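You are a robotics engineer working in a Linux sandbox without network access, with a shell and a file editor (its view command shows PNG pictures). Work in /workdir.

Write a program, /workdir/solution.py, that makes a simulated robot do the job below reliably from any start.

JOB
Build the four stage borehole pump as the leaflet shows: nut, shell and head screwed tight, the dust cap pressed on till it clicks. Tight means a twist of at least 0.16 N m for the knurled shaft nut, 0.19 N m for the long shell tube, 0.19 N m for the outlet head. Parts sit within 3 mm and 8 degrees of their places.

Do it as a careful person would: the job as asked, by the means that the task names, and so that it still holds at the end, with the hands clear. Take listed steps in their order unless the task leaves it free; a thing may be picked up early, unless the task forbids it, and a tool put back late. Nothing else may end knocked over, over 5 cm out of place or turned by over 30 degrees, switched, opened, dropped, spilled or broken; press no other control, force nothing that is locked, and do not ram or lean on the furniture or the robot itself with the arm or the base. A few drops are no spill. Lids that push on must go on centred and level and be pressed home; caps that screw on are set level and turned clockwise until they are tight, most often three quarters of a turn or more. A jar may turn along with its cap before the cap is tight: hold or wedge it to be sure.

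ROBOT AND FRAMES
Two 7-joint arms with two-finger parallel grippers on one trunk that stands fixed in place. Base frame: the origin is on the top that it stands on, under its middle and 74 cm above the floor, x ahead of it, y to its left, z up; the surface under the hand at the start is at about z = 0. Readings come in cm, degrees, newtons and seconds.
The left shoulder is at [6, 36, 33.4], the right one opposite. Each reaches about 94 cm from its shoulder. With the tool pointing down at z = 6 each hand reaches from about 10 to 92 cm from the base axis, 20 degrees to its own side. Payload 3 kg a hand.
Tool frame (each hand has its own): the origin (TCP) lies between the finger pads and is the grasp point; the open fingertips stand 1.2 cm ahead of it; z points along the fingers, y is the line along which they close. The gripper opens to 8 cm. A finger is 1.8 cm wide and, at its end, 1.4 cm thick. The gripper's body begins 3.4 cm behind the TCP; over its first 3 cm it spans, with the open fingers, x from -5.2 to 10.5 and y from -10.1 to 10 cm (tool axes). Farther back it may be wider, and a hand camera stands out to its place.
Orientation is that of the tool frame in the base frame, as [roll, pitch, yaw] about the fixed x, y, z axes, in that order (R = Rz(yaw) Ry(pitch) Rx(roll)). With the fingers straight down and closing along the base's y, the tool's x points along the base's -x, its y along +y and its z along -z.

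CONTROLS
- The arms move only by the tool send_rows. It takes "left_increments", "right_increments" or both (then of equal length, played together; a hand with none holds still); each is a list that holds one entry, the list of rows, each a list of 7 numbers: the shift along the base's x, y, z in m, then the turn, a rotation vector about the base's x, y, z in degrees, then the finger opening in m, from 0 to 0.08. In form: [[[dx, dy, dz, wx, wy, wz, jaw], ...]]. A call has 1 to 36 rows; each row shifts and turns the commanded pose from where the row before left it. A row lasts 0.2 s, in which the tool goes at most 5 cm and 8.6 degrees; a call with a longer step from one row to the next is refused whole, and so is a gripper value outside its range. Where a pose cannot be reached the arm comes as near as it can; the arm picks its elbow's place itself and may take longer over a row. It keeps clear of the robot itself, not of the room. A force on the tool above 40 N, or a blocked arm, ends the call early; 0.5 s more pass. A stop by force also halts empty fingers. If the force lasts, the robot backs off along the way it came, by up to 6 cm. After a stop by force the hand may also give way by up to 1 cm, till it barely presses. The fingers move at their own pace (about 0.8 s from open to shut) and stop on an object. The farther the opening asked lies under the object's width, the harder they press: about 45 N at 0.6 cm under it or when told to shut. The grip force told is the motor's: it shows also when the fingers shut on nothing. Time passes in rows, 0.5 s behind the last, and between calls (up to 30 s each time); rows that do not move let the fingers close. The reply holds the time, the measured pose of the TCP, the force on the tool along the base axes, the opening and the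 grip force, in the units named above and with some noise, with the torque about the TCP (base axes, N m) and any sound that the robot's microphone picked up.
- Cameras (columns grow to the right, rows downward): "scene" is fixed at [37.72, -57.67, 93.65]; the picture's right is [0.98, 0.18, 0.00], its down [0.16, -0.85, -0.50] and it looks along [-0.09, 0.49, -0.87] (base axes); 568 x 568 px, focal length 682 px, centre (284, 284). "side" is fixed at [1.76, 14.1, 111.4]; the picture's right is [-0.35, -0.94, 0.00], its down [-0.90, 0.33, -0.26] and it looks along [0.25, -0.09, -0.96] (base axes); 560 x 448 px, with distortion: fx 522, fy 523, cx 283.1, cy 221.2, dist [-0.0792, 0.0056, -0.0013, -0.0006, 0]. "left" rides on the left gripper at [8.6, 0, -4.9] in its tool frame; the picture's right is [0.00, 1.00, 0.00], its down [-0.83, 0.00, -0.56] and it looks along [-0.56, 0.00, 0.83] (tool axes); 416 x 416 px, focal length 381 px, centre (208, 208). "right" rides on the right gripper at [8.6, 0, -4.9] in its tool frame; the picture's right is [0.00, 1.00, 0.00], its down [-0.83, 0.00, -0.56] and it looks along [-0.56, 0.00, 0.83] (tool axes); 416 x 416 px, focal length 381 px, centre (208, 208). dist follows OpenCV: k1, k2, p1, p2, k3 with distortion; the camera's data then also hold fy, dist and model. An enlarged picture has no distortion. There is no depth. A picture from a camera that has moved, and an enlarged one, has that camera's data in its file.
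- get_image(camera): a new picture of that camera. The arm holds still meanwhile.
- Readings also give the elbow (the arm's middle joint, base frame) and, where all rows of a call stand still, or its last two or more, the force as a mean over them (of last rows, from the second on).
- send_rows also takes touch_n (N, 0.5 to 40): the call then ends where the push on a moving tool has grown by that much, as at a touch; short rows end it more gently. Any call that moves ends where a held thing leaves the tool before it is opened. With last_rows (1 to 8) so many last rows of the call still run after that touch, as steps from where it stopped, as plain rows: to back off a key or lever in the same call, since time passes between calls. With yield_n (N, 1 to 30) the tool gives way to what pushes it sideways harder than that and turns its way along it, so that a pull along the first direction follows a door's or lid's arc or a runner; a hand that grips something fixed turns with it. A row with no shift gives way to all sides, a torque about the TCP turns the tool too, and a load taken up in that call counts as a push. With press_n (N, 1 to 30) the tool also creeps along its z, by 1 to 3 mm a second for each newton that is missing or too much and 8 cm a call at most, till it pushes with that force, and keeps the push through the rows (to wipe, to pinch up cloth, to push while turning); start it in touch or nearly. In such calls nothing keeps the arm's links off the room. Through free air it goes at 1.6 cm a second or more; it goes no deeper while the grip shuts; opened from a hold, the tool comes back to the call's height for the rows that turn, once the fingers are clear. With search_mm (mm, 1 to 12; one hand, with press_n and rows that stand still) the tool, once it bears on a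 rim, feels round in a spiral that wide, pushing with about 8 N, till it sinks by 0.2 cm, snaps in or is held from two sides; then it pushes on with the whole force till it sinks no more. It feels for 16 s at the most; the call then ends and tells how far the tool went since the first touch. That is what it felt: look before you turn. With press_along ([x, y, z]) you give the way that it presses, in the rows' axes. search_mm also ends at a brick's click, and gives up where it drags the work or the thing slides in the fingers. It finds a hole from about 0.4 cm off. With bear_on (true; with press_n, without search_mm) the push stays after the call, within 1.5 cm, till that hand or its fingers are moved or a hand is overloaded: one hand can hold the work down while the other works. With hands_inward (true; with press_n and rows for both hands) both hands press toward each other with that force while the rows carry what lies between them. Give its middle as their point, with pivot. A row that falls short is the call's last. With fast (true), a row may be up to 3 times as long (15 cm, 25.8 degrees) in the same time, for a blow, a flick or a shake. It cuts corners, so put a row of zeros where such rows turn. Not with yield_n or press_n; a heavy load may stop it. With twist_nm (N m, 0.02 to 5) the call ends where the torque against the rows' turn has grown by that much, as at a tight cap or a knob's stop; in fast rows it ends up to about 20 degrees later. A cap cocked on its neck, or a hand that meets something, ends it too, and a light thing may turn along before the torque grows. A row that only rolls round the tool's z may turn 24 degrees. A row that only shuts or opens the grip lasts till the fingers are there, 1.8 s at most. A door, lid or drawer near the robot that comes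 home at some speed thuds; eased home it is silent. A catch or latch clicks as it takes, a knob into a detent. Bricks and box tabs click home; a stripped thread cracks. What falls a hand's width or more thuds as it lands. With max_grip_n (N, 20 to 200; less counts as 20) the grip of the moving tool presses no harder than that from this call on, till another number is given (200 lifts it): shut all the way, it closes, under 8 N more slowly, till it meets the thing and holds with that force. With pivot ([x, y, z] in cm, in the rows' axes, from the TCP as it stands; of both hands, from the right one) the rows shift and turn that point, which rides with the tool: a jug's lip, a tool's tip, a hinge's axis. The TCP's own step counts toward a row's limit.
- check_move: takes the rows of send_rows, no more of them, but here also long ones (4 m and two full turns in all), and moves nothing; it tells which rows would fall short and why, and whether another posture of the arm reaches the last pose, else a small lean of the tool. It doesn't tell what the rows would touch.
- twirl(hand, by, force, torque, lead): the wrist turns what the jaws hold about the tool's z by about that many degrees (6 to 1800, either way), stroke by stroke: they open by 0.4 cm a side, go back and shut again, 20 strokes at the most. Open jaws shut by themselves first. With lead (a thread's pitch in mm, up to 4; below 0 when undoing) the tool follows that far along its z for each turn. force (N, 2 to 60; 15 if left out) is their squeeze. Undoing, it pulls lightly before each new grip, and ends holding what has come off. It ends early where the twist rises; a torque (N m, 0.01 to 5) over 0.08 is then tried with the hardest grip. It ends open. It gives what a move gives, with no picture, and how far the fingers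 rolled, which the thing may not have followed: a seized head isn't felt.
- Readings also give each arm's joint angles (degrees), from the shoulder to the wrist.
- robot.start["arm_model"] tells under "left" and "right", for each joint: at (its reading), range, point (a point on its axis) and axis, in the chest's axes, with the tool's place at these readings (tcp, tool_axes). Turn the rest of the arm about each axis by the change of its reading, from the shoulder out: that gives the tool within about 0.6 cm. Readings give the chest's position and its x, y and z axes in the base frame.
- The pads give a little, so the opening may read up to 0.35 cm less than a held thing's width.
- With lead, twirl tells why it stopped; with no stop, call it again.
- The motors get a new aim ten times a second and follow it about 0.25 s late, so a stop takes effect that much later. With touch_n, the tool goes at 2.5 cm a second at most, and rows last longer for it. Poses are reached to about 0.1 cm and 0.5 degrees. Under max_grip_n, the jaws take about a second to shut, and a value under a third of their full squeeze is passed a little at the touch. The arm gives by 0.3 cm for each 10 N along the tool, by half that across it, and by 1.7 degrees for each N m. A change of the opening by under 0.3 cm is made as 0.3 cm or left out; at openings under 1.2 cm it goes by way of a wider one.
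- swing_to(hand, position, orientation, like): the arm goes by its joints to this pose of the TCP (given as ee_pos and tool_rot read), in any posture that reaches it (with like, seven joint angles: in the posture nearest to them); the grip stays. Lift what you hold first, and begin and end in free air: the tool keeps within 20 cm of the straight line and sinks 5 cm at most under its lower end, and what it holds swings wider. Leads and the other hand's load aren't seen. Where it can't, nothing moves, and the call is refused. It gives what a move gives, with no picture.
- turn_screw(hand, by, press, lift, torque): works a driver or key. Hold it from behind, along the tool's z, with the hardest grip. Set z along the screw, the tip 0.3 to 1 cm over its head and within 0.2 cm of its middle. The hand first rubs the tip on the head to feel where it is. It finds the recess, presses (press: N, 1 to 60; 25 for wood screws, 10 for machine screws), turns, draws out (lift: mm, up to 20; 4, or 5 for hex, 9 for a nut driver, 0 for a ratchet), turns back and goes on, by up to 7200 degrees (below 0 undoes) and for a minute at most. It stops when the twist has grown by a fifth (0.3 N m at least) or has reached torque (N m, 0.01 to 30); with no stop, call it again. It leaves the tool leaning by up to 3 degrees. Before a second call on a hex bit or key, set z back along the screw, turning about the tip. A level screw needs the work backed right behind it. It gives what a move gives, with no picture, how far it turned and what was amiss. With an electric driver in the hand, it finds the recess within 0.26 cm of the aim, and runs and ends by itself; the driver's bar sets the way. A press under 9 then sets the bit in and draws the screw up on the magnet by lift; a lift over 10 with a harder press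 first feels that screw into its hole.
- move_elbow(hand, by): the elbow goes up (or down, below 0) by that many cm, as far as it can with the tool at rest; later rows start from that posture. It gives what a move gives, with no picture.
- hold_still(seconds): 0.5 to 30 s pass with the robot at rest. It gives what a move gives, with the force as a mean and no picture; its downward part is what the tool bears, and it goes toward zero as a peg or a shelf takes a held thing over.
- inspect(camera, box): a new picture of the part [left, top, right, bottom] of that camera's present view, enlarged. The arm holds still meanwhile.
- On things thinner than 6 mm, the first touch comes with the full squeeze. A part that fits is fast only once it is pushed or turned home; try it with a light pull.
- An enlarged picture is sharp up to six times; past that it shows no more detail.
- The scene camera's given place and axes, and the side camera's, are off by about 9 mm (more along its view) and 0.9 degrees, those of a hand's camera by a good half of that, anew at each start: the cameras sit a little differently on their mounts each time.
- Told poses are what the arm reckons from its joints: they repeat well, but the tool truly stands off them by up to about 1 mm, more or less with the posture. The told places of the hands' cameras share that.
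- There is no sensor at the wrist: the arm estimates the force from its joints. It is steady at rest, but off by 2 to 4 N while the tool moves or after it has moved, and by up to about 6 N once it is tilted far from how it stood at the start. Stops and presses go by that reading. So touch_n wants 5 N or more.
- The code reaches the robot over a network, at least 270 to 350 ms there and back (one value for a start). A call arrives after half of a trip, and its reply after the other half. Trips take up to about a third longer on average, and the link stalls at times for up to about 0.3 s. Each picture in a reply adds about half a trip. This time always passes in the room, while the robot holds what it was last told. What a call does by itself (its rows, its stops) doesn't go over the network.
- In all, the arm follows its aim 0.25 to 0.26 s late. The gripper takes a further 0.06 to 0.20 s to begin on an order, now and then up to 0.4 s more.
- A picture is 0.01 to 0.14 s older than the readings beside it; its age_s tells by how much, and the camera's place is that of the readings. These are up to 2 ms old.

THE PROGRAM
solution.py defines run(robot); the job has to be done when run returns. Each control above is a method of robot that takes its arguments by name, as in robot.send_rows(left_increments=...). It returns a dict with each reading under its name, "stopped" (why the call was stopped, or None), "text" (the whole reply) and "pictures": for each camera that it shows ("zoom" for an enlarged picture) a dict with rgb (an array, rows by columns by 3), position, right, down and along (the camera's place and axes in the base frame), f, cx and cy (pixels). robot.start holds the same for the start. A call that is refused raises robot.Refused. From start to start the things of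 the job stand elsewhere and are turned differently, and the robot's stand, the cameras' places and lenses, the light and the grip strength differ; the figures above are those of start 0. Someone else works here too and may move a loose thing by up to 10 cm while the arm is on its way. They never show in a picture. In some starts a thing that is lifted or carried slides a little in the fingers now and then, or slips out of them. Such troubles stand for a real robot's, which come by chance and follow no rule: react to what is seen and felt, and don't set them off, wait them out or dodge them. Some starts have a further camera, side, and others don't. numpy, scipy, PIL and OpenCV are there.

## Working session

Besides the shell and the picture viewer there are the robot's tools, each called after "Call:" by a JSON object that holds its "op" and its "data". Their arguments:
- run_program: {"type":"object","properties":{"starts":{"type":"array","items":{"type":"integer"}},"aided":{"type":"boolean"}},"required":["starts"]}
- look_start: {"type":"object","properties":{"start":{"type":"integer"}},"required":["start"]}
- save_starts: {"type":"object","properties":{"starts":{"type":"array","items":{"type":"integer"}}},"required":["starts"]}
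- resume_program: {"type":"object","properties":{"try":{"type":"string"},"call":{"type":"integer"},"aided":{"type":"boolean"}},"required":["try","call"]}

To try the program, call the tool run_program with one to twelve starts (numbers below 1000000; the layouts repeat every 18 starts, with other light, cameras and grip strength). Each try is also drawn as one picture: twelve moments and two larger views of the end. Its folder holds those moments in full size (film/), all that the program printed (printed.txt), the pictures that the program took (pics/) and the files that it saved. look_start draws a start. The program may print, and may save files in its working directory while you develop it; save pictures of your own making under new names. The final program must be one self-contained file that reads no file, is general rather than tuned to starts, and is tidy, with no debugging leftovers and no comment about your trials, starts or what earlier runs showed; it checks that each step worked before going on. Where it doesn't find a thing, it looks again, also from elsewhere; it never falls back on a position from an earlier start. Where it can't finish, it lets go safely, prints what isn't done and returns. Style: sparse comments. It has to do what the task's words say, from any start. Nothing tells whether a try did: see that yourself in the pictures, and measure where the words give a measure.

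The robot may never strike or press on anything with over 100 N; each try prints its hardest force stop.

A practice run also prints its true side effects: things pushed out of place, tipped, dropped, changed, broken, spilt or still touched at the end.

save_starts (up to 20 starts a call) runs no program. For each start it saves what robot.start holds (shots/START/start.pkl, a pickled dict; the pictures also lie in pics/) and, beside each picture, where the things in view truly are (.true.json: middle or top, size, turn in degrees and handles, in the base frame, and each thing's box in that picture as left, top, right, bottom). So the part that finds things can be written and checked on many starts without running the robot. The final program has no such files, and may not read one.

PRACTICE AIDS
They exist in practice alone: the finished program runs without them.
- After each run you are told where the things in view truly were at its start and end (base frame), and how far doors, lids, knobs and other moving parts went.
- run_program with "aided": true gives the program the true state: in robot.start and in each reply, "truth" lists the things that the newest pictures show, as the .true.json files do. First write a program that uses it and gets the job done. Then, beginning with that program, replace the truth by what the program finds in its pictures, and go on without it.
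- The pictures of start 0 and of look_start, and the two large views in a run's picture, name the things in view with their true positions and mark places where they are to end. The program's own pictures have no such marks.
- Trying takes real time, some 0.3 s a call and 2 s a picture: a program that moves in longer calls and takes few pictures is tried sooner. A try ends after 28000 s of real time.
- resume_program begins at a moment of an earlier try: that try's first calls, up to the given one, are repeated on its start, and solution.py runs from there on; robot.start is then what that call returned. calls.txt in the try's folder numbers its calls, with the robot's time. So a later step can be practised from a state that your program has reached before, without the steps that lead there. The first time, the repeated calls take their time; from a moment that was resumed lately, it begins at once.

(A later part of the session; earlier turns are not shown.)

Call:
{"op": "run_program", "data": {"starts": [218,219,220,221,222,223,224,225,226,227,228,229], "aided": false}}

```text
start 218: the program ran to its end; ended at 2545 s after 951 calls; force stops 0; side effects: none; picture: runs/058_start218/film.png
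truly, at the start (base frame, cm): strainer sleeve middle [45.0, 16.4, 1.4], turned -25.0 degrees; stage bowl middle [37.5, -15.0, 0.8], turned -173.0 degrees; stage impeller middle [48.2, 7.1, 0.9], turned -45.0 degrees; diffuser plate middle [18.1, 14.0, 0.5], turned -101.0 degrees; stage bowl middle [32.1, 13.7, 0.8], turned -161.0 degrees; stage impeller middle [44.6, -24.3, 0.9], turned 128.0 degrees; diffuser plate middle [23.9, 29.0, 0.5], turned 62.0 degrees; stage bowl middle [7.7, 19.4, 0.8], turned 169.0 degrees; stage impeller middle [48.6, -6.8, 0.9], turned 140.0 degrees; diffuser plate middle [10.8, -18.8, 0.5], turned -47.0 degrees; stage bowl middle [55.5, 27.2, 0.8], turned 91.0 degrees; stage impeller middle [44.2, -34.3, 0.9], turned 6.0 degrees; diffuser plate middle [17.1, -5.9, 0.5], turned 138.0 degrees; top bearing middle [46.3, -15.7, 0.7], turned 139.0 degrees; check valve middle [25.7, -6.4, 2.1], turned -83.0 degrees; knurled shaft nut middle [43.7, 26.2, 0.6], turned -17.0 degrees
truly, at the end (base frame, cm): strainer sleeve middle [38.5, -1.0, 4.4], turned -97.0 degrees; stage bowl middle [38.5, -1.0, 7.6], turned -152.0 degrees; stage impeller middle [38.5, -1.0, 8.2], turned -31.0 degrees; diffuser plate middle [38.5, -1.0, 8.7], turned -81.0 degrees; stage bowl middle [38.5, -1.0, 11.9], turned -170.0 degrees; stage impeller middle [38.5, -1.0, 10.4], turned 89.0 degrees; diffuser plate middle [38.5, -1.0, 13.0], turned 93.0 degrees; stage bowl middle [38.5, -1.0, 14.1], turned -120.0 degrees; stage impeller middle [38.5, -1.0, 14.7], turned 151.0 degrees; diffuser plate middle [38.5, -1.0, 10.8], turned -86.0 degrees; stage bowl middle [38.5, -1.0, 9.8], turned -9.0 degrees; stage impeller middle [38.5, -1.0, 12.6], turned 31.0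 degrees; diffuser plate middle [38.5, -1.0, 15.2], turned 111.0 degrees; top bearing middle [38.5, -1.0, 16.2], turned 113.0 degrees; check valve middle [38.5, -1.0, 21.4], turned -73.0 degrees; knurled shaft nut middle [38.5, -1.0, 17.7], turned -60.0 degrees
The tube has to be reversed.
Heard: snap.
The pump is built.

start 219: the program ran to its end; ended at 1647 s after 698 calls; force stops 0; side effects: none; picture: runs/058_start219/film.png
truly, at the start (base frame, cm): strainer sleeve middle [26.3, -15.2, 1.4], turned 5.0 degrees; stage bowl middle [30.9, 21.6, 0.8], turned 139.0 degrees; stage impeller middle [26.9, -39.5, 0.9], turned 67.0 degrees; diffuser plate middle [48.5, -10.9, 0.5], turned -79.0 degrees; stage bowl middle [32.6, 39.1, 0.8], turned 134.0 degrees; stage impeller middle [19.8, -25.9, 0.9], turned -148.0 degrees; diffuser plate middle [43.9, 26.0, 0.5], turned 12.0 degrees; stage bowl middle [10.8, 15.7, 0.8], turned 129.0 degrees; stage impeller middle [18.1, -13.1, 0.9], turned 121.0 degrees; diffuser plate middle [47.7, -19.3, 0.5], turned 177.0 degrees; stage bowl middle [28.3, 9.3, 0.8], turned 47.0 degrees; stage impeller middle [42.4, -38.4, 0.9], turned 116.0 degrees; diffuser plate middle [26.8, -28.9, 0.5], turned 4.0 degrees; top bearing middle [23.7, -3.9, 0.7], turned -6.0 degrees; check valve middle [38.5, -26.2, 2.1], turned -168.0 degrees; knurled shaft nut middle [16.6, 9.2, 0.6], turned -165.0 degrees
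truly, at the end (base frame, cm): strainer sleeve middle [38.5, -6.0, 4.4], turned -76.0 degrees; stage bowl middle [38.5, -6.0, 11.9], turned 89.0 degrees; stage impeller middle [38.5, -6.0, 14.7], turned 90.0 degrees; diffuser plate middle [38.6, -6.0, 15.2], turned -67.0 degrees; stage bowl middle [38.5, -6.0, 9.8], turned -76.0 degrees; stage impeller middle [38.5, -6.0, 12.6], turned 90.0 degrees; diffuser plate middle [38.5, -6.0, 13.0], turned -87.0 degrees; stage bowl middle [38.5, -6.0, 14.1], turned -150.0 degrees; stage impeller middle [38.5, -6.0, 10.4], turned 149.0 degrees; diffuser plate middle [38.5, -6.0, 10.8], turned -83.0 degrees; stage bowl middle [38.5, -6.0, 7.6], turned 26.0 degrees; stage impeller middle [38.5, -6.0, 8.2], turned 151.0 degrees; diffuser plate middle [38.5, -6.0, 8.7], turned 25.0 degrees; top bearing middle [38.5, -6.0, 16.2], turned -35.0 degrees; check valve middle [38.5, -6.0, 21.4], turned -169.0 degrees; knurled shaft nut middle [38.5, -6.0, 17.7], turned 155.0 degrees
The bowl did not stay in the fingers.
Heard: snap.
The pump is built.

start 220: the program ran to its end; ended at 1727 s after 727 calls; force stops 0; side effects: none; picture: runs/058_start220/film.png
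truly, at the start (base frame, cm): strainer sleeve middle [24.3, -14.4, 1.4], turned 74.0 degrees; stage bowl middle [19.7, -2.1, 0.8], turned -76.0 degrees; stage impeller middle [30.3, 9.8, 0.9], turned 166.0 degrees; diffuser plate middle [21.1, 19.4, 0.5], turned -175.0 degrees; stage bowl middle [49.6, 38.2, 0.8], turned 164.0 degrees; stage impeller middle [11.8, -11.7, 0.9], turned -63.0 degrees; diffuser plate middle [38.3, 25.6, 0.5], turned 81.0 degrees; stage bowl middle [40.2, 35.3, 0.8], turned 7.0 degrees; stage impeller middle [38.2, -30.8, 0.9], turned -141.0 degrees; diffuser plate middle [46.1, -32.6, 0.5], turned 145.0 degrees; stage bowl middle [48.4, -10.9, 0.8], turned 174.0 degrees; stage impeller middle [39.5, -20.5, 0.9], turned 44.0 degrees; diffuser plate middle [49.0, -22.5, 0.5], turned -165.0 degrees; top bearing middle [28.5, -45.9, 0.7], turned -2.0 degrees; check valve middle [19.4, -26.1, 2.1], turned -53.0 degrees; knurled shaft nut middle [24.3, 8.7, 0.6], turned 175.0 degrees
truly, at the end (base frame, cm): strainer sleeve middle [38.5, -1.0, 4.4], turned 15.0 degrees; stage bowl middle [38.5, -1.0, 7.6], turned -100.0 degrees; stage impeller middle [38.5, -1.0, 8.2], turned 150.0 degrees; diffuser plate middle [38.5, -1.0, 10.8], turned -166.0 degrees; stage bowl middle [38.5, -1.0, 11.9], turned 104.0 degrees; stage impeller middle [38.5, -1.0, 14.7], turned -90.0 degrees; diffuser plate middle [38.5, -1.0, 13.0], turned 31.0 degrees; stage bowl middle [38.4, -1.0, 9.8], turned -173.0 degrees; stage impeller middle [38.5, -1.0, 12.6], turned -150.0 degrees; diffuser plate middle [38.5, -1.0, 8.7], turned -175.0 degrees; stage bowl middle [38.5, -1.0, 14.1], turned -177.0 degrees; stage impeller middle [38.5, -1.0, 10.4], turned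 90.0 degrees; diffuser plate middle [38.5, -1.0, 15.2], turned 164.0 degrees; top bearing middle [38.5, -1.0, 16.2], turned 61.0 degrees; check valve middle [38.5, -1.0, 21.4], turned -156.0 degrees; knurled shaft nut middle [38.5, -1.0, 17.7], turned 141.0 degrees
Heard: thud.
The sleeve slipped out on the way.
Heard: snap.
The pump is built.

start 221: the program ran to its end; ended at 2201 s after 901 calls; force stops 0; side effects: none; picture: runs/058_start221/film.png
truly, at the start (base frame, cm): strainer sleeve middle [47.1, 12.6, 1.4], turned -50.0 degrees; stage bowl middle [54.6, 43.5, 0.8], turned 147.0 degrees; stage impeller middle [10.7, 24.8, 0.9], turned 9.0 degrees; diffuser plate middle [36.6, 30.8, 0.5], turned 59.0 degrees; stage bowl middle [21.1, 19.7, 0.8], turned -93.0 degrees; stage impeller middle [40.4, -15.1, 0.9], turned -32.0 degrees; diffuser plate middle [23.8, 39.3, 0.5], turned -135.0 degrees; stage bowl middle [19.3, 31.5, 0.8], turned 8.0 degrees; stage impeller middle [8.7, 12.0, 0.9], turned 3.0 degrees; diffuser plate middle [29.8, 20.3, 0.5], turned 109.0 degrees; stage bowl middle [45.1, 27.4, 0.8], turned -133.0 degrees; stage impeller middle [28.5, -3.3, 0.9], turned 43.0 degrees; diffuser plate middle [20.9, -10.0, 0.5], turned 111.0 degrees; top bearing middle [40.4, -7.1, 0.7], turned 4.0 degrees; check valve middle [44.2, -24.6, 2.1], turned -16.0 degrees; knurled shaft nut middle [39.5, -1.1, 0.6], turned 35.0 degrees
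truly, at the end (base frame, cm): strainer sleeve middle [38.5, 14.0, 4.4], turned -53.0 degrees; stage bowl middle [38.5, 14.0, 9.8], turned 78.0 degrees; stage impeller middle [38.5, 14.0, 14.7], turned 31.0 degrees; diffuser plate middle [38.5, 14.0, 10.8], turned -109.0 degrees; stage bowl middle [38.5, 14.0, 7.6], turned -83.0 degrees; stage impeller middle [38.5, 14.0, 8.2], turned -31.0 degrees; diffuser plate middle [38.5, 14.0, 13.0], turned -13.0 degrees; stage bowl middle [38.5, 14.0, 11.9], turned 58.0 degrees; stage impeller middle [38.5, 14.0, 12.6], turned 30.0 degrees; diffuser plate middle [38.5, 14.0, 15.2], turned 108.0 degrees; stage bowl middle [38.5, 14.0, 14.1], turned -162.0 degrees; stage impeller middle [38.5, 14.0, 10.4], turned 90.0 degrees; diffuser plate middle [38.5, 14.0, 8.7], turned 111.0 degrees; top bearing middle [38.5, 14.0, 16.2], turned 19.0 degrees; check valve middle [38.5, 14.0, 21.4], turned -24.0 degrees; knurled shaft nut middle [38.5, 14.0, 17.7], turned 45.0 degrees
The tube has to be reversed.
Heard: snap.
The pump is built.

start 222: the program ran to its end; ended at 1603 s after 669 calls; force stops 0; side effects: none; picture: runs/058_start222/film.png
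truly, at the start (base frame, cm): strainer sleeve middle [19.6, 15.4, 1.4], turned -31.0 degrees; stage bowl middle [48.3, 21.7, 0.8], turned 163.0 degrees; stage impeller middle [16.3, -44.2, 0.9], turned -37.0 degrees; diffuser plate middle [18.6, 24.7, 0.5], turned -157.0 degrees; stage bowl middle [43.2, 6.3, 0.8], turned 166.0 degrees; stage impeller middle [32.1, -46.9, 0.9], turned 1.0 degrees; diffuser plate middle [45.9, 14.1, 0.5], turned 96.0 degrees; stage bowl middle [30.4, 14.0, 0.8], turned 166.0 degrees; stage impeller middle [11.4, -20.4, 0.9], turned -97.0 degrees; diffuser plate middle [34.4, -23.6, 0.5], turned -11.0 degrees; stage bowl middle [38.5, 26.2, 0.8], turned -139.0 degrees; stage impeller middle [51.7, -35.8, 0.9], turned 18.0 degrees; diffuser plate middle [25.9, -10.6, 0.5], turned 25.0 degrees; top bearing middle [17.9, -16.8, 0.7], turned 87.0 degrees; check valve middle [47.3, -29.8, 2.1], turned 4.0 degrees; knurled shaft nut middle [47.4, -3.8, 0.6], turned -72.0 degrees
truly, at the end (base frame, cm): strainer sleeve middle [38.5, -6.1, 4.4], turned -30.0 degrees; stage bowl middle [38.5, -6.0, 14.1], turned 113.0 degrees; stage impeller middle [38.5, -6.0, 14.7], turned 30.0 degrees; diffuser plate middle [38.5, -6.0, 10.8], turned -137.0 degrees; stage bowl middle [38.5, -6.0, 9.8], turned 125.0 degrees; stage impeller middle [38.5, -6.0, 10.4], turned 89.0 degrees; diffuser plate middle [38.5, -6.0, 8.7], turned 26.0 degrees; stage bowl middle [38.5, -6.0, 7.6], turned 146.0 degrees; stage impeller middle [38.5, -6.0, 12.6], turned 150.0 degrees; diffuser plate middle [38.5, -6.0, 15.2], turned 19.0 degrees; stage bowl middle [38.5, -5.9, 11.9], turned 161.0 degrees; stage impeller middle [38.5, -6.0, 8.2], turned 92.0 degrees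; diffuser plate middle [38.5, -6.0, 13.0], turned -45.0 degrees; top bearing middle [38.5, -6.0, 16.2], turned 127.0 degrees; check valve middle [38.5, -6.0, 21.4], turned 15.0 degrees; knurled shaft nut middle [38.5, -6.0, 17.7], turned -82.0 degrees
Heard: snap.
The pump is built.

start 223: the program ran to its end; ended at 1676 s after 717 calls; force stops 0; side effects: none; picture: runs/058_start223/film.png
truly, at the start (base frame, cm): strainer sleeve middle [20.0, 26.9, 1.4], turned 31.0 degrees; stage bowl middle [28.4, 7.5, 0.8], turned -152.0 degrees; stage impeller middle [36.0, 3.9, 0.9], turned 130.0 degrees; diffuser plate middle [22.1, 18.3, 0.5], turned 79.0 degrees; stage bowl middle [29.8, 32.0, 0.8], turned 11.0 degrees; stage impeller middle [35.2, -3.4, 0.9], turned -7.0 degrees; diffuser plate middle [25.1, 51.9, 0.5], turned -3.0 degrees; stage bowl middle [28.2, 41.2, 0.8], turned -126.0 degrees; stage impeller middle [22.0, -1.0, 0.9], turned 50.0 degrees; diffuser plate middle [26.2, -19.9, 0.5], turned 88.0 degrees; stage bowl middle [33.4, 24.1, 0.8], turned 16.0 degrees; stage impeller middle [28.6, -4.5, 0.9], turned 161.0 degrees; diffuser plate middle [45.7, -17.0, 0.5], turned -161.0 degrees; top bearing middle [13.3, 13.0, 0.7], turned -130.0 degrees; check valve middle [12.1, 2.1, 2.1], turned 36.0 degrees; knurled shaft nut middle [49.9, 38.6, 0.6], turned 140.0 degrees
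truly, at the end (base frame, cm): strainer sleeve middle [38.5, 14.0, 4.4], turned 52.0 degrees; stage bowl middle [38.5, 14.0, 11.9], turned -91.0 degrees; stage impeller middle [38.5, 14.0, 12.6], turned 149.0 degrees; diffuser plate middle [38.5, 14.0, 10.8], turned 94.0 degrees; stage bowl middle [38.5, 14.0, 7.6], turned -19.0 degrees; stage impeller middle [38.5, 14.0, 8.2], turned 30.0 degrees; diffuser plate middle [38.5, 14.0, 8.7], turned -66.0 degrees; stage bowl middle [38.5, 14.0, 9.8], turned 174.0 degrees; stage impeller middle [38.5, 14.0, 10.4], turned 90.0 degrees; diffuser plate middle [38.5, 14.0, 13.0], turned 103.0 degrees; stage bowl middle [38.5, 14.0, 14.1], turned -14.0 degrees; stage impeller middle [38.5, 14.0, 14.7], turned 150.0 degrees; diffuser plate middle [38.5, 14.0, 15.2], turned -162.0 degrees; top bearing middle [38.5, 14.0, 16.2], turned -99.0 degrees; check valve middle [38.5, 14.0, 21.4], turned 45.0 degrees; knurled shaft nut middle [38.5, 14.0, 17.7], turned 82.0 degrees
Heard: snap.
The pump is built.

start 224: the program ran to its end; ended at 2596 s after 961 calls; force stops 0; side effects: none; picture: runs/058_start224/film.png
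truly, at the start (base frame, cm): strainer sleeve middle [25.5, 6.7, 1.4], turned 22.0 degrees; stage bowl middle [29.7, 15.6, 0.8], turned 132.0 degrees; stage impeller middle [18.1, 1.9, 0.9], turned -166.0 degrees; diffuser plate middle [9.2, 8.8, 0.5], turned 44.0 degrees; stage bowl middle [26.7, 26.4, 0.8], turned -106.0 degrees; stage impeller middle [44.9, -28.6, 0.9], turned -132.0 degrees; diffuser plate middle [49.2, 7.3, 0.5], turned 176.0 degrees; stage bowl middle [41.8, 35.4, 0.8], turned -172.0 degrees; stage impeller middle [40.8, -5.5, 0.9], turned -151.0 degrees; diffuser plate middle [33.6, -24.5, 0.5], turned 74.0 degrees; stage bowl middle [38.7, 16.7, 0.8], turned -166.0 degrees; stage impeller middle [25.0, -1.3, 0.9], turned -152.0 degrees; diffuser plate middle [21.0, -14.3, 0.5], turned -173.0 degrees; top bearing middle [22.2, -28.9, 0.7], turned 47.0 degrees; check valve middle [48.9, -9.1, 2.1], turned 10.0 degrees; knurled shaft nut middle [43.9, 26.2, 0.6], turned 25.0 degrees
truly, at the end (base frame, cm): strainer sleeve middle [38.4, 4.0, 4.4], turned -2.0 degrees; stage bowl middle [38.5, 4.0, 7.6], turned 133.0 degrees; stage impeller middle [38.5, 4.0, 8.2], turned 150.0 degrees; diffuser plate middle [38.5, 4.0, 13.0], turned 125.0 degrees; stage bowl middle [38.5, 4.0, 14.1], turned -115.0 degrees; stage impeller middle [38.5, 4.0, 14.7], turned -90.0 degrees; diffuser plate middle [38.5, 4.0, 15.2], turned 167.0 degrees; stage bowl middle [38.5, 4.0, 9.8], turned 12.0 degrees; stage impeller middle [38.5, 4.0, 12.6], turned -150.0 degrees; diffuser plate middle [38.5, 4.0, 8.7], turned 124.0 degrees; stage bowl middle [38.5, 4.0, 11.9], turned 164.0 degrees; stage impeller middle [38.5, 4.0, 10.4], turned -149.0 degrees;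 diffuser plate middle [38.5, 4.0, 10.8], turned 147.0 degrees; top bearing middle [38.5, 4.0, 16.2], turned 111.0 degrees; check valve middle [38.5, 4.0, 21.4], turned 53.0 degrees; knurled shaft nut middle [38.5, 4.0, 17.7], turned 0.0 degrees
The tube has to be reversed.
The head did not stay in the fingers.
Heard: snap.
The pump is built.

start 225: the program ran to its end; ended at 1999 s after 852 calls; force stops 0; side effects: none; picture: runs/058_start225/film.png
truly, at the start (base frame, cm): strainer sleeve middle [8.7, 17.5, 1.4], turned -60.0 degrees; stage bowl middle [17.5, 8.7, 0.8], turned 126.0 degrees; stage impeller middle [30.0, -10.5, 0.9], turned 28.0 degrees; diffuser plate middle [26.5, 47.4, 0.5], turned 165.0 degrees; stage bowl middle [29.2, 32.9, 0.8], turned -11.0 degrees; stage impeller middle [50.9, -26.7, 0.9], turned -158.0 degrees; diffuser plate middle [37.2, 25.4, 0.5], turned -149.0 degrees; stage bowl middle [19.1, 28.3, 0.8], turned -95.0 degrees; stage impeller middle [21.7, -20.8, 0.9], turned -143.0 degrees; diffuser plate middle [47.3, 8.3, 0.5], turned -166.0 degrees; stage bowl middle [40.0, 38.5, 0.8], turned -2.0 degrees; stage impeller middle [27.2, -1.3, 0.9], turned 170.0 degrees; diffuser plate middle [32.5, -21.0, 0.5], turned -75.0 degrees; top bearing middle [39.2, -6.8, 0.7], turned 70.0 degrees; check valve middle [49.9, -5.6, 2.1], turned -156.0 degrees; knurled shaft nut middle [40.2, 14.2, 0.6], turned -30.0 degrees
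truly, at the end (base frame, cm): strainer sleeve middle [38.5, 4.0, 4.4], turned 22.0 degrees; stage bowl middle [38.6, 4.0, 11.9], turned 156.0 degrees; stage impeller middle [38.5, 4.0, 12.6], turned 150.0 degrees; diffuser plate middle [38.5, 4.1, 10.8], turned 105.0 degrees; stage bowl middle [38.5, 4.0, 9.8], turned -42.0 degrees; stage impeller middle [38.5, 4.0, 8.2], turned -90.0 degrees; diffuser plate middle [38.6, 4.0, 13.0], turned -68.0 degrees; stage bowl middle [38.5, 4.0, 14.1], turned -145.0 degrees; stage impeller middle [38.5, 4.0, 14.7], turned -89.0 degrees; diffuser plate middle [38.5, 4.0, 15.2], turned 174.0 degrees; stage bowl middle [38.5, 4.0, 7.6], turned 166.0 degrees; stage impeller middle [38.5, 4.0, 10.4], turned -150.0 degrees; diffuser plate middle [38.5, 4.0, 8.7], turned -45.0 degrees; top bearing middle [38.5, 4.0, 16.2], turned 71.0 degrees; check valve middle [38.4, 4.0, 21.4], turned -155.0 degrees; knurled shaft nut middle [38.5, 4.0, 17.7], turned -39.0 degrees
Heard: snap.
The pump is built.

start 226: the program ran to its end; ended at 2187 s after 896 calls; force stops 0; side effects: none; picture: runs/058_start226/film.png
truly, at the start (base frame, cm): strainer sleeve middle [22.2, -5.0, 1.4], turned -96.0 degrees; stage bowl middle [26.1, 16.7, 0.8], turned -167.0 degrees; stage impeller middle [31.1, -5.2, 0.9], turned 171.0 degrees; diffuser plate middle [14.4, -0.9, 0.5], turned 170.0 degrees; stage bowl middle [51.4, 37.5, 0.8], turned -67.0 degrees; stage impeller middle [35.6, -15.8, 0.9], turned -119.0 degrees; diffuser plate middle [27.5, 41.3, 0.5], turned -113.0 degrees; stage bowl middle [18.4, 27.7, 0.8], turned -127.0 degrees; stage impeller middle [16.8, -24.2, 0.9], turned 62.0 degrees; diffuser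 plate middle [47.5, -11.5, 0.5], turned -175.0 degrees; stage bowl middle [43.7, 13.4, 0.8], turned -134.0 degrees; stage impeller middle [35.8, -36.4, 0.9], turned -105.0 degrees; diffuser plate middle [27.7, -14.1, 0.5], turned 151.0 degrees; top bearing middle [13.7, -14.4, 0.7], turned 152.0 degrees; check valve middle [47.7, 5.3, 2.1], turned -45.0 degrees; knurled shaft nut middle [37.8, -5.3, 0.6], turned -173.0 degrees
truly, at the end (base frame, cm): strainer sleeve middle [38.5, 4.0, 4.4], turned -128.0 degrees; stage bowl middle [38.5, 4.0, 7.6], turned -157.0 degrees; stage impeller middle [38.5, 4.0, 8.2], turned 150.0 degrees; diffuser plate middle [38.5, 4.0, 10.8], turned 164.0 degrees; stage bowl middle [38.5, 4.0, 11.9], turned -146.0 degrees; stage impeller middle [38.5, 4.0, 10.4], turned -88.0 degrees; diffuser plate middle [38.5, 4.0, 13.0], turned -162.0 degrees; stage bowl middle [38.5, 4.0, 9.8], turned -106.0 degrees; stage impeller middle [38.5, 4.0, 14.7], turned 95.0 degrees; diffuser plate middle [38.5, 4.0, 15.2], turned 158.0 degrees; stage bowl middle [38.5, 4.0, 14.1], turned -162.0 degrees; stage impeller middle [38.5, 4.0, 12.6], turned 150.0 degrees; diffuser plate middle [38.5, 4.0, 8.7], turned -179.0 degrees; top bearing middle [38.5, 4.0, 16.2], turned -116.0 degrees; check valve middle [38.5, 4.0, 21.4], turned 57.0 degrees; knurled shaft nut middle [38.5, 4.0, 17.7], turned -163.0 degrees
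Something is in the way to the sleeve.
The sleeve is not where it was seen.
The tube is not where it was seen.
The tube has to be reversed.
Heard: snap.
The pump is built.

start 227: the program ran to its end; ended at 2335 s after 1009 calls; force stops 0; side effects: none; picture: runs/058_start227/film.png
truly, at the start (base frame, cm): strainer sleeve middle [12.1, 0.9, 1.4], turned -6.0 degrees; stage bowl middle [8.0, 16.7, 0.8], turned -70.0 degrees; stage impeller middle [19.4, -25.8, 0.9], turned 95.0 degrees; diffuser plate middle [44.2, 27.1, 0.5], turned -165.0 degrees; stage bowl middle [21.6, 10.3, 0.8], turned -24.0 degrees; stage impeller middle [23.0, -11.6, 0.9], turned 46.0 degrees; diffuser plate middle [36.1, 33.8, 0.5], turned 50.0 degrees; stage bowl middle [18.0, 21.7, 0.8], turned 94.0 degrees; stage impeller middle [29.0, -19.3, 0.9], turned 37.0 degrees; diffuser plate middle [9.4, -16.2, 0.5], turned 173.0 degrees; stage bowl middle [34.6, 12.7, 0.8], turned 43.0 degrees; stage impeller middle [49.1, 13.7, 0.9], turned 167.0 degrees; diffuser plate middle [32.8, -42.4, 0.5], turned 13.0 degrees; top bearing middle [48.2, 3.5, 0.7], turned -63.0 degrees; check valve middle [55.3, -33.9, 2.1], turned -29.0 degrees; knurled shaft nut middle [25.0, -0.4, 0.6], turned 93.0 degrees
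truly, at the end (base frame, cm): strainer sleeve middle [38.5, -6.0, 4.4], turned -15.0 degrees; stage bowl middle [38.5, -6.0, 14.1], turned -10.0 degrees; stage impeller middle [38.5, -6.0, 14.7], turned -31.0 degrees; diffuser plate middle [38.5, -6.0, 13.0], turned 113.0 degrees; stage bowl middle [38.5, -5.9, 11.9], turned 40.0 degrees; stage impeller middle [38.5, -6.0, 10.4], turned 90.0 degrees; diffuser plate middle [38.5, -6.0, 10.9], turned -15.0 degrees; stage bowl middle [38.5, -6.0, 9.8], turned 84.0 degrees; stage impeller middle [38.5, -6.0, 12.6], turned 30.0 degrees; diffuser plate middle [38.5, -6.0, 15.2], turned 102.0 degrees; stage bowl middle [38.5, -6.0, 7.6], turned -4.0 degrees; stage impeller middle [38.5, -6.0, 8.2], turned 150.0 degrees; diffuser plate middle [38.5, -6.0, 8.7], turned 64.0 degrees; top bearing middle [38.5, -6.0, 16.2], turned -84.0 degrees; check valve middle [38.5, -6.0, 21.4], turned 152.0 degrees; knurled shaft nut middle [38.5, -6.0, 17.7], turned 101.0 degrees
The bowl did not stay in the fingers.
The diffuser did not stay in the fingers.
The tube has to be reversed.
Heard: thud.
The valve did not stay in the fingers.
The valve did not stay in the fingers.
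Heard: snap.
The pump is built.

start 228: the program ran to its end; ended at 2211 s after 913 calls; force stops 0; side effects: none; picture: runs/058_start228/film.png
truly, at the start (base frame, cm): strainer sleeve middle [15.6, 12.0, 1.4], turned 138.0 degrees; stage bowl middle [13.9, -4.1, 0.8], turned 14.0 degrees; stage impeller middle [49.4, 4.6, 0.9], turned 57.0 degrees; diffuser plate middle [23.0, 45.1, 0.5], turned -48.0 degrees; stage bowl middle [46.0, 51.6, 0.8], turned 179.0 degrees; stage impeller middle [24.1, -13.5, 0.9], turned 170.0 degrees; diffuser plate middle [48.0, 17.2, 0.5], turned -167.0 degrees; stage bowl middle [19.4, 24.0, 0.8], turned 173.0 degrees; stage impeller middle [41.8, -14.3, 0.9], turned -170.0 degrees; diffuser plate middle [10.4, -15.2, 0.5], turned -21.0 degrees; stage bowl middle [32.2, 40.4, 0.8], turned 87.0 degrees; stage impeller middle [21.6, 2.1, 0.9], turned 52.0 degrees; diffuser plate middle [32.8, -14.3, 0.5], turned -28.0 degrees; top bearing middle [32.0, 19.6, 0.7], turned 56.0 degrees; check valve middle [23.6, -20.8, 2.1], turned 56.0 degrees; knurled shaft nut middle [38.4, 26.5, 0.6], turned -106.0 degrees
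truly, at the end (base frame, cm): strainer sleeve middle [38.5, 9.0, 4.4], turned 158.0 degrees; stage bowl middle [38.4, 9.0, 11.9], turned 25.0 degrees; stage impeller middle [38.5, 9.0, 14.7], turned 92.0 degrees; diffuser plate middle [38.5, 9.0, 10.8], turned -114.0 degrees; stage bowl middle [38.5, 9.0, 9.8], turned 119.0 degrees; stage impeller middle [38.5, 9.0, 8.2], turned -148.0 degrees; diffuser plate middle [38.5, 9.0, 15.2], turned -175.0 degrees; stage bowl middle [38.5, 9.0, 14.1], turned 155.0 degrees; stage impeller middle [38.5, 9.0, 10.4], turned -146.0 degrees; diffuser plate middle [38.4, 9.0, 13.0], turned -50.0 degrees; stage bowl middle [38.5, 9.0, 7.6], turned 35.0 degrees; stage impeller middle [38.5, 9.0, 12.6], turned 90.0 degrees; diffuser plate middle [38.5, 9.0, 8.7], turned -8.0 degrees; top bearing middle [38.5, 9.0, 16.2], turned 47.0 degrees; check valve middle [38.5, 9.0, 21.4], turned -74.0 degrees; knurled shaft nut middle [38.5, 9.0, 17.7], turned -138.0 degrees
The tube has to be reversed.
Heard: snap.
The pump is built.

start 229: the program ran to its end; ended at 2244 s after 895 calls; force stops 0; side effects: none; picture: runs/058_start229/film.png
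truly, at the start (base frame, cm): strainer sleeve middle [38.0, -19.7, 1.4], turned 71.0 degrees; stage bowl middle [27.9, -13.7, 0.8], turned 156.0 degrees; stage impeller middle [49.0, -7.5, 0.9], turned -118.0 degrees; diffuser plate middle [26.4, 13.2, 0.5], turned -178.0 degrees; stage bowl middle [47.2, 15.6, 0.8], turned 28.0 degrees; stage impeller middle [24.9, -36.3, 0.9], turned 9.0 degrees; diffuser plate middle [35.3, 15.9, 0.5], turned 170.0 degrees; stage bowl middle [27.5, 26.6, 0.8], turned 36.0 degrees; stage impeller middle [20.5, -16.8, 0.9], turned -92.0 degrees; diffuser plate middle [28.5, -24.9, 0.5], turned 55.0 degrees; stage bowl middle [28.6, -2.3, 0.8], turned 91.0 degrees; stage impeller middle [20.4, -45.8, 0.9], turned 132.0 degrees; diffuser plate middle [32.6, -37.3, 0.5], turned -71.0 degrees; top bearing middle [27.2, 4.8, 0.7], turned -154.0 degrees; check valve middle [11.4, -11.5, 2.1], turned 140.0 degrees; knurled shaft nut middle [49.4, 6.8, 0.6], turned -33.0 degrees
truly, at the end (base frame, cm): strainer sleeve middle [38.5, -6.0, 4.4], turned -180.0 degrees; stage bowl middle [38.5, -6.0, 9.8], turned 147.0 degrees; stage impeller middle [38.5, -6.0, 14.7], turned -146.0 degrees; diffuser plate middle [38.5, -6.0, 15.2], turned 154.0 degrees; stage bowl middle [38.5, -6.0, 7.6], turned -63.0 degrees; stage impeller middle [38.5, -6.0, 12.6], turned 33.0 degrees; diffuser plate middle [38.5, -6.0, 8.7], turned 141.0 degrees; stage bowl middle [38.5, -6.0, 11.9], turned 147.0 degrees; stage impeller middle [38.5, -6.0, 8.2], turned -89.0 degrees; diffuser plate middle [38.5, -6.0, 13.0], turned 67.0 degrees; stage bowl middle [38.5, -6.0, 14.1], turned 94.0 degrees; stage impeller middle [38.5, -6.0, 10.4], turned -147.0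 degrees; diffuser plate middle [38.5, -6.0, 10.8], turned -33.0 degrees; top bearing middle [38.5, -6.0, 16.2], turned -163.0 degrees; check valve middle [38.6, -6.0, 21.4], turned -146.0 degrees; knurled shaft nut middle [38.5, -6.0, 17.7], turned -41.0 degrees
The impeller did not stay in the fingers.
The tube has to be reversed.
Heard: snap.
The pump is built.
```

```bash
cd /workdir && ls runs/058_start218 runs/058_start218/film && python3 -c "
from PIL import Image
im=Image.open('runs/058_start218/film.png'); print(im.size)
import glob
for f in sorted(glob.glob('runs/058_start218/film/*')): print(f, Image.open(f).size if f.endswith('png') else '')
"
```

```text
runs/058_start218:
calls.txt
film
film.png
pics
printed.txt
solution.py

runs/058_start218/film:
00_0s.png
01_58s.png
02_134s.png
03_199s.png
04_317s.png
05_489s.png
06_756s.png
07_1031s.png
08_1334s.png
09_1691s.png
10_2096s.png
11_2545s.png
(1280, 1000)
runs/058_start218/film/00_0s.png (640, 400)
runs/058_start218/film/01_58s.png (640, 400)
runs/058_start218/film/02_134s.png (640, 400)
runs/058_start218/film/03_199s.png (640, 400)
runs/058_start218/film/04_317s.png (640, 400)
runs/058_start218/film/05_489s.png (640, 400)
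runs/058_start218/film/06_756s.png (640, 400)
runs/058_start218/film/07_1031s.png (640, 400)
runs/058_start218/film/08_1334s.png (640, 400)
runs/058_start218/film/09_1691s.png (640, 400)
runs/058_start218/film/10_2096s.png (640, 400)
runs/058_start218/film/11_2545s.png (640, 400)
```

View /workdir/runs/058_start227/film.png

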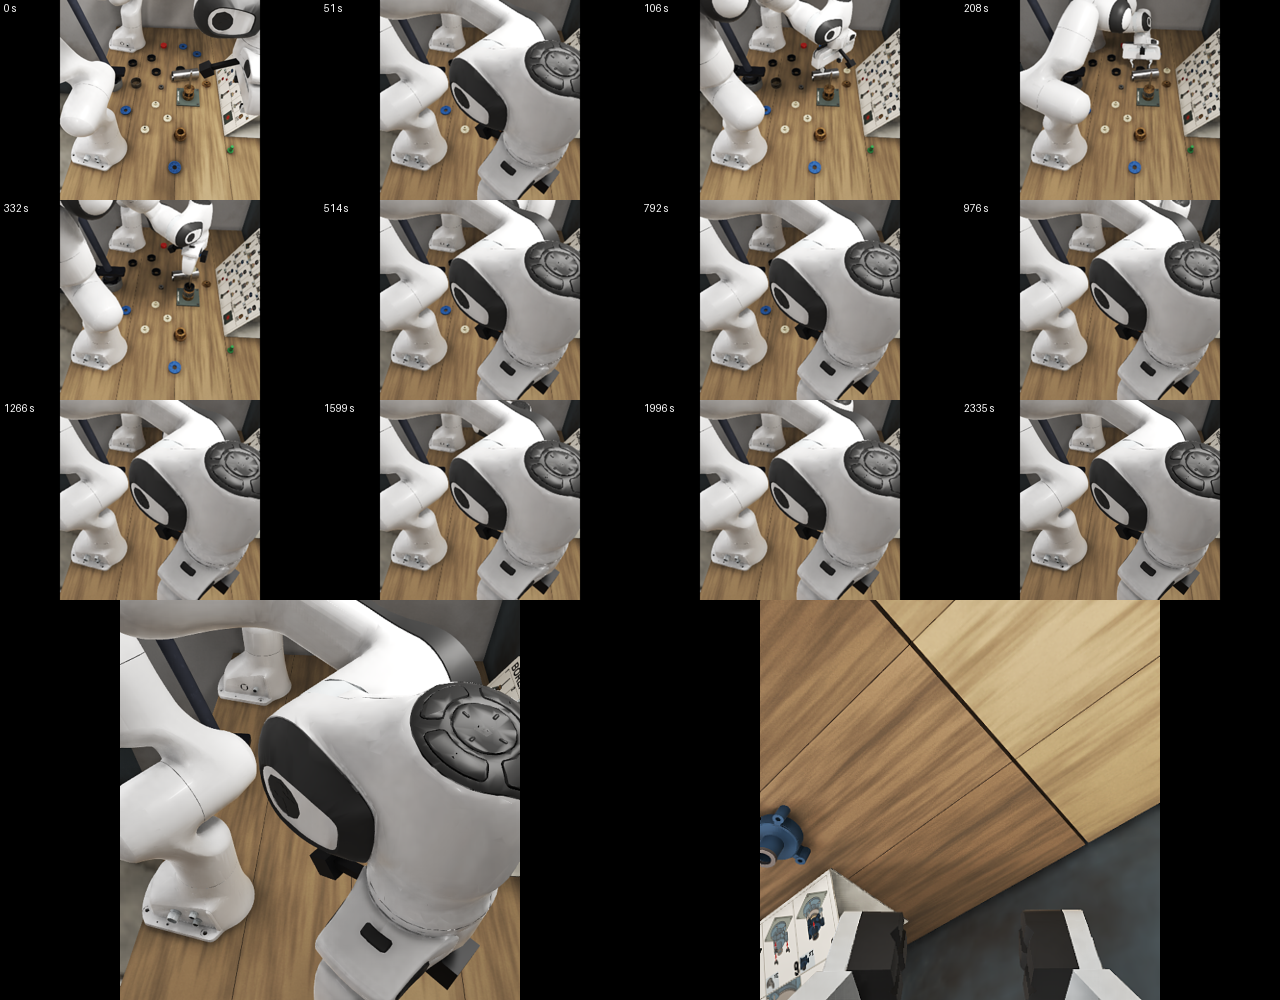

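```bash
cd /workdir && for s in 218 227; do ls runs/058_start$s/pics | grep png | tail -5; tail -12 runs/058_start$s/calls.txt | cut -c1-170; done; sed -n '/^class Job/,$p' src/j_job.py | head -0; wc -l src/*.py
```

```text
957_zoom.png
963_zoom.png
974_right.png
979_right.png
990_zoom.png
940 2525.6 s send_rows
941 2528.0 s send_rows
942 2530.4 s send_rows
943 2532.2 s send_rows
944 2533.4 s send_rows
945 2535.1 s send_rows
946 2536.4 s hold_still
947 2536.7 s inspect
948 2539.6 s swing_to
949 2540.9 s hold_still
950 2541.2 s inspect
951 2544.9 s swing_to
972_right.png
976_right.png
984_zoom.png
987_zoom.png
993_zoom.png
998 2315.0 s send_rows
999 2317.4 s send_rows
1000 2319.1 s send_rows
1001 2320.3 s send_rows
1002 2322.1 s send_rows
1003 2323.5 s hold_still
1004 2323.9 s inspect
1005 2326.9 s swing_to
1006 2328.2 s hold_still
1007 2328.6 s inspect
1008 2332.5 s swing_to
1009 2334.7 s swing_to
    59 src/a_head.py
   154 src/b_arm.py
    91 src/c_room.py
   192 src/d_fit.py
   104 src/e_parts.py
   238 src/f_bot.py
   233 src/g_find.py
   210 src/h_eyes.py
   397 src/i_hands.py
   420 src/j_job.py
  2098 total
```

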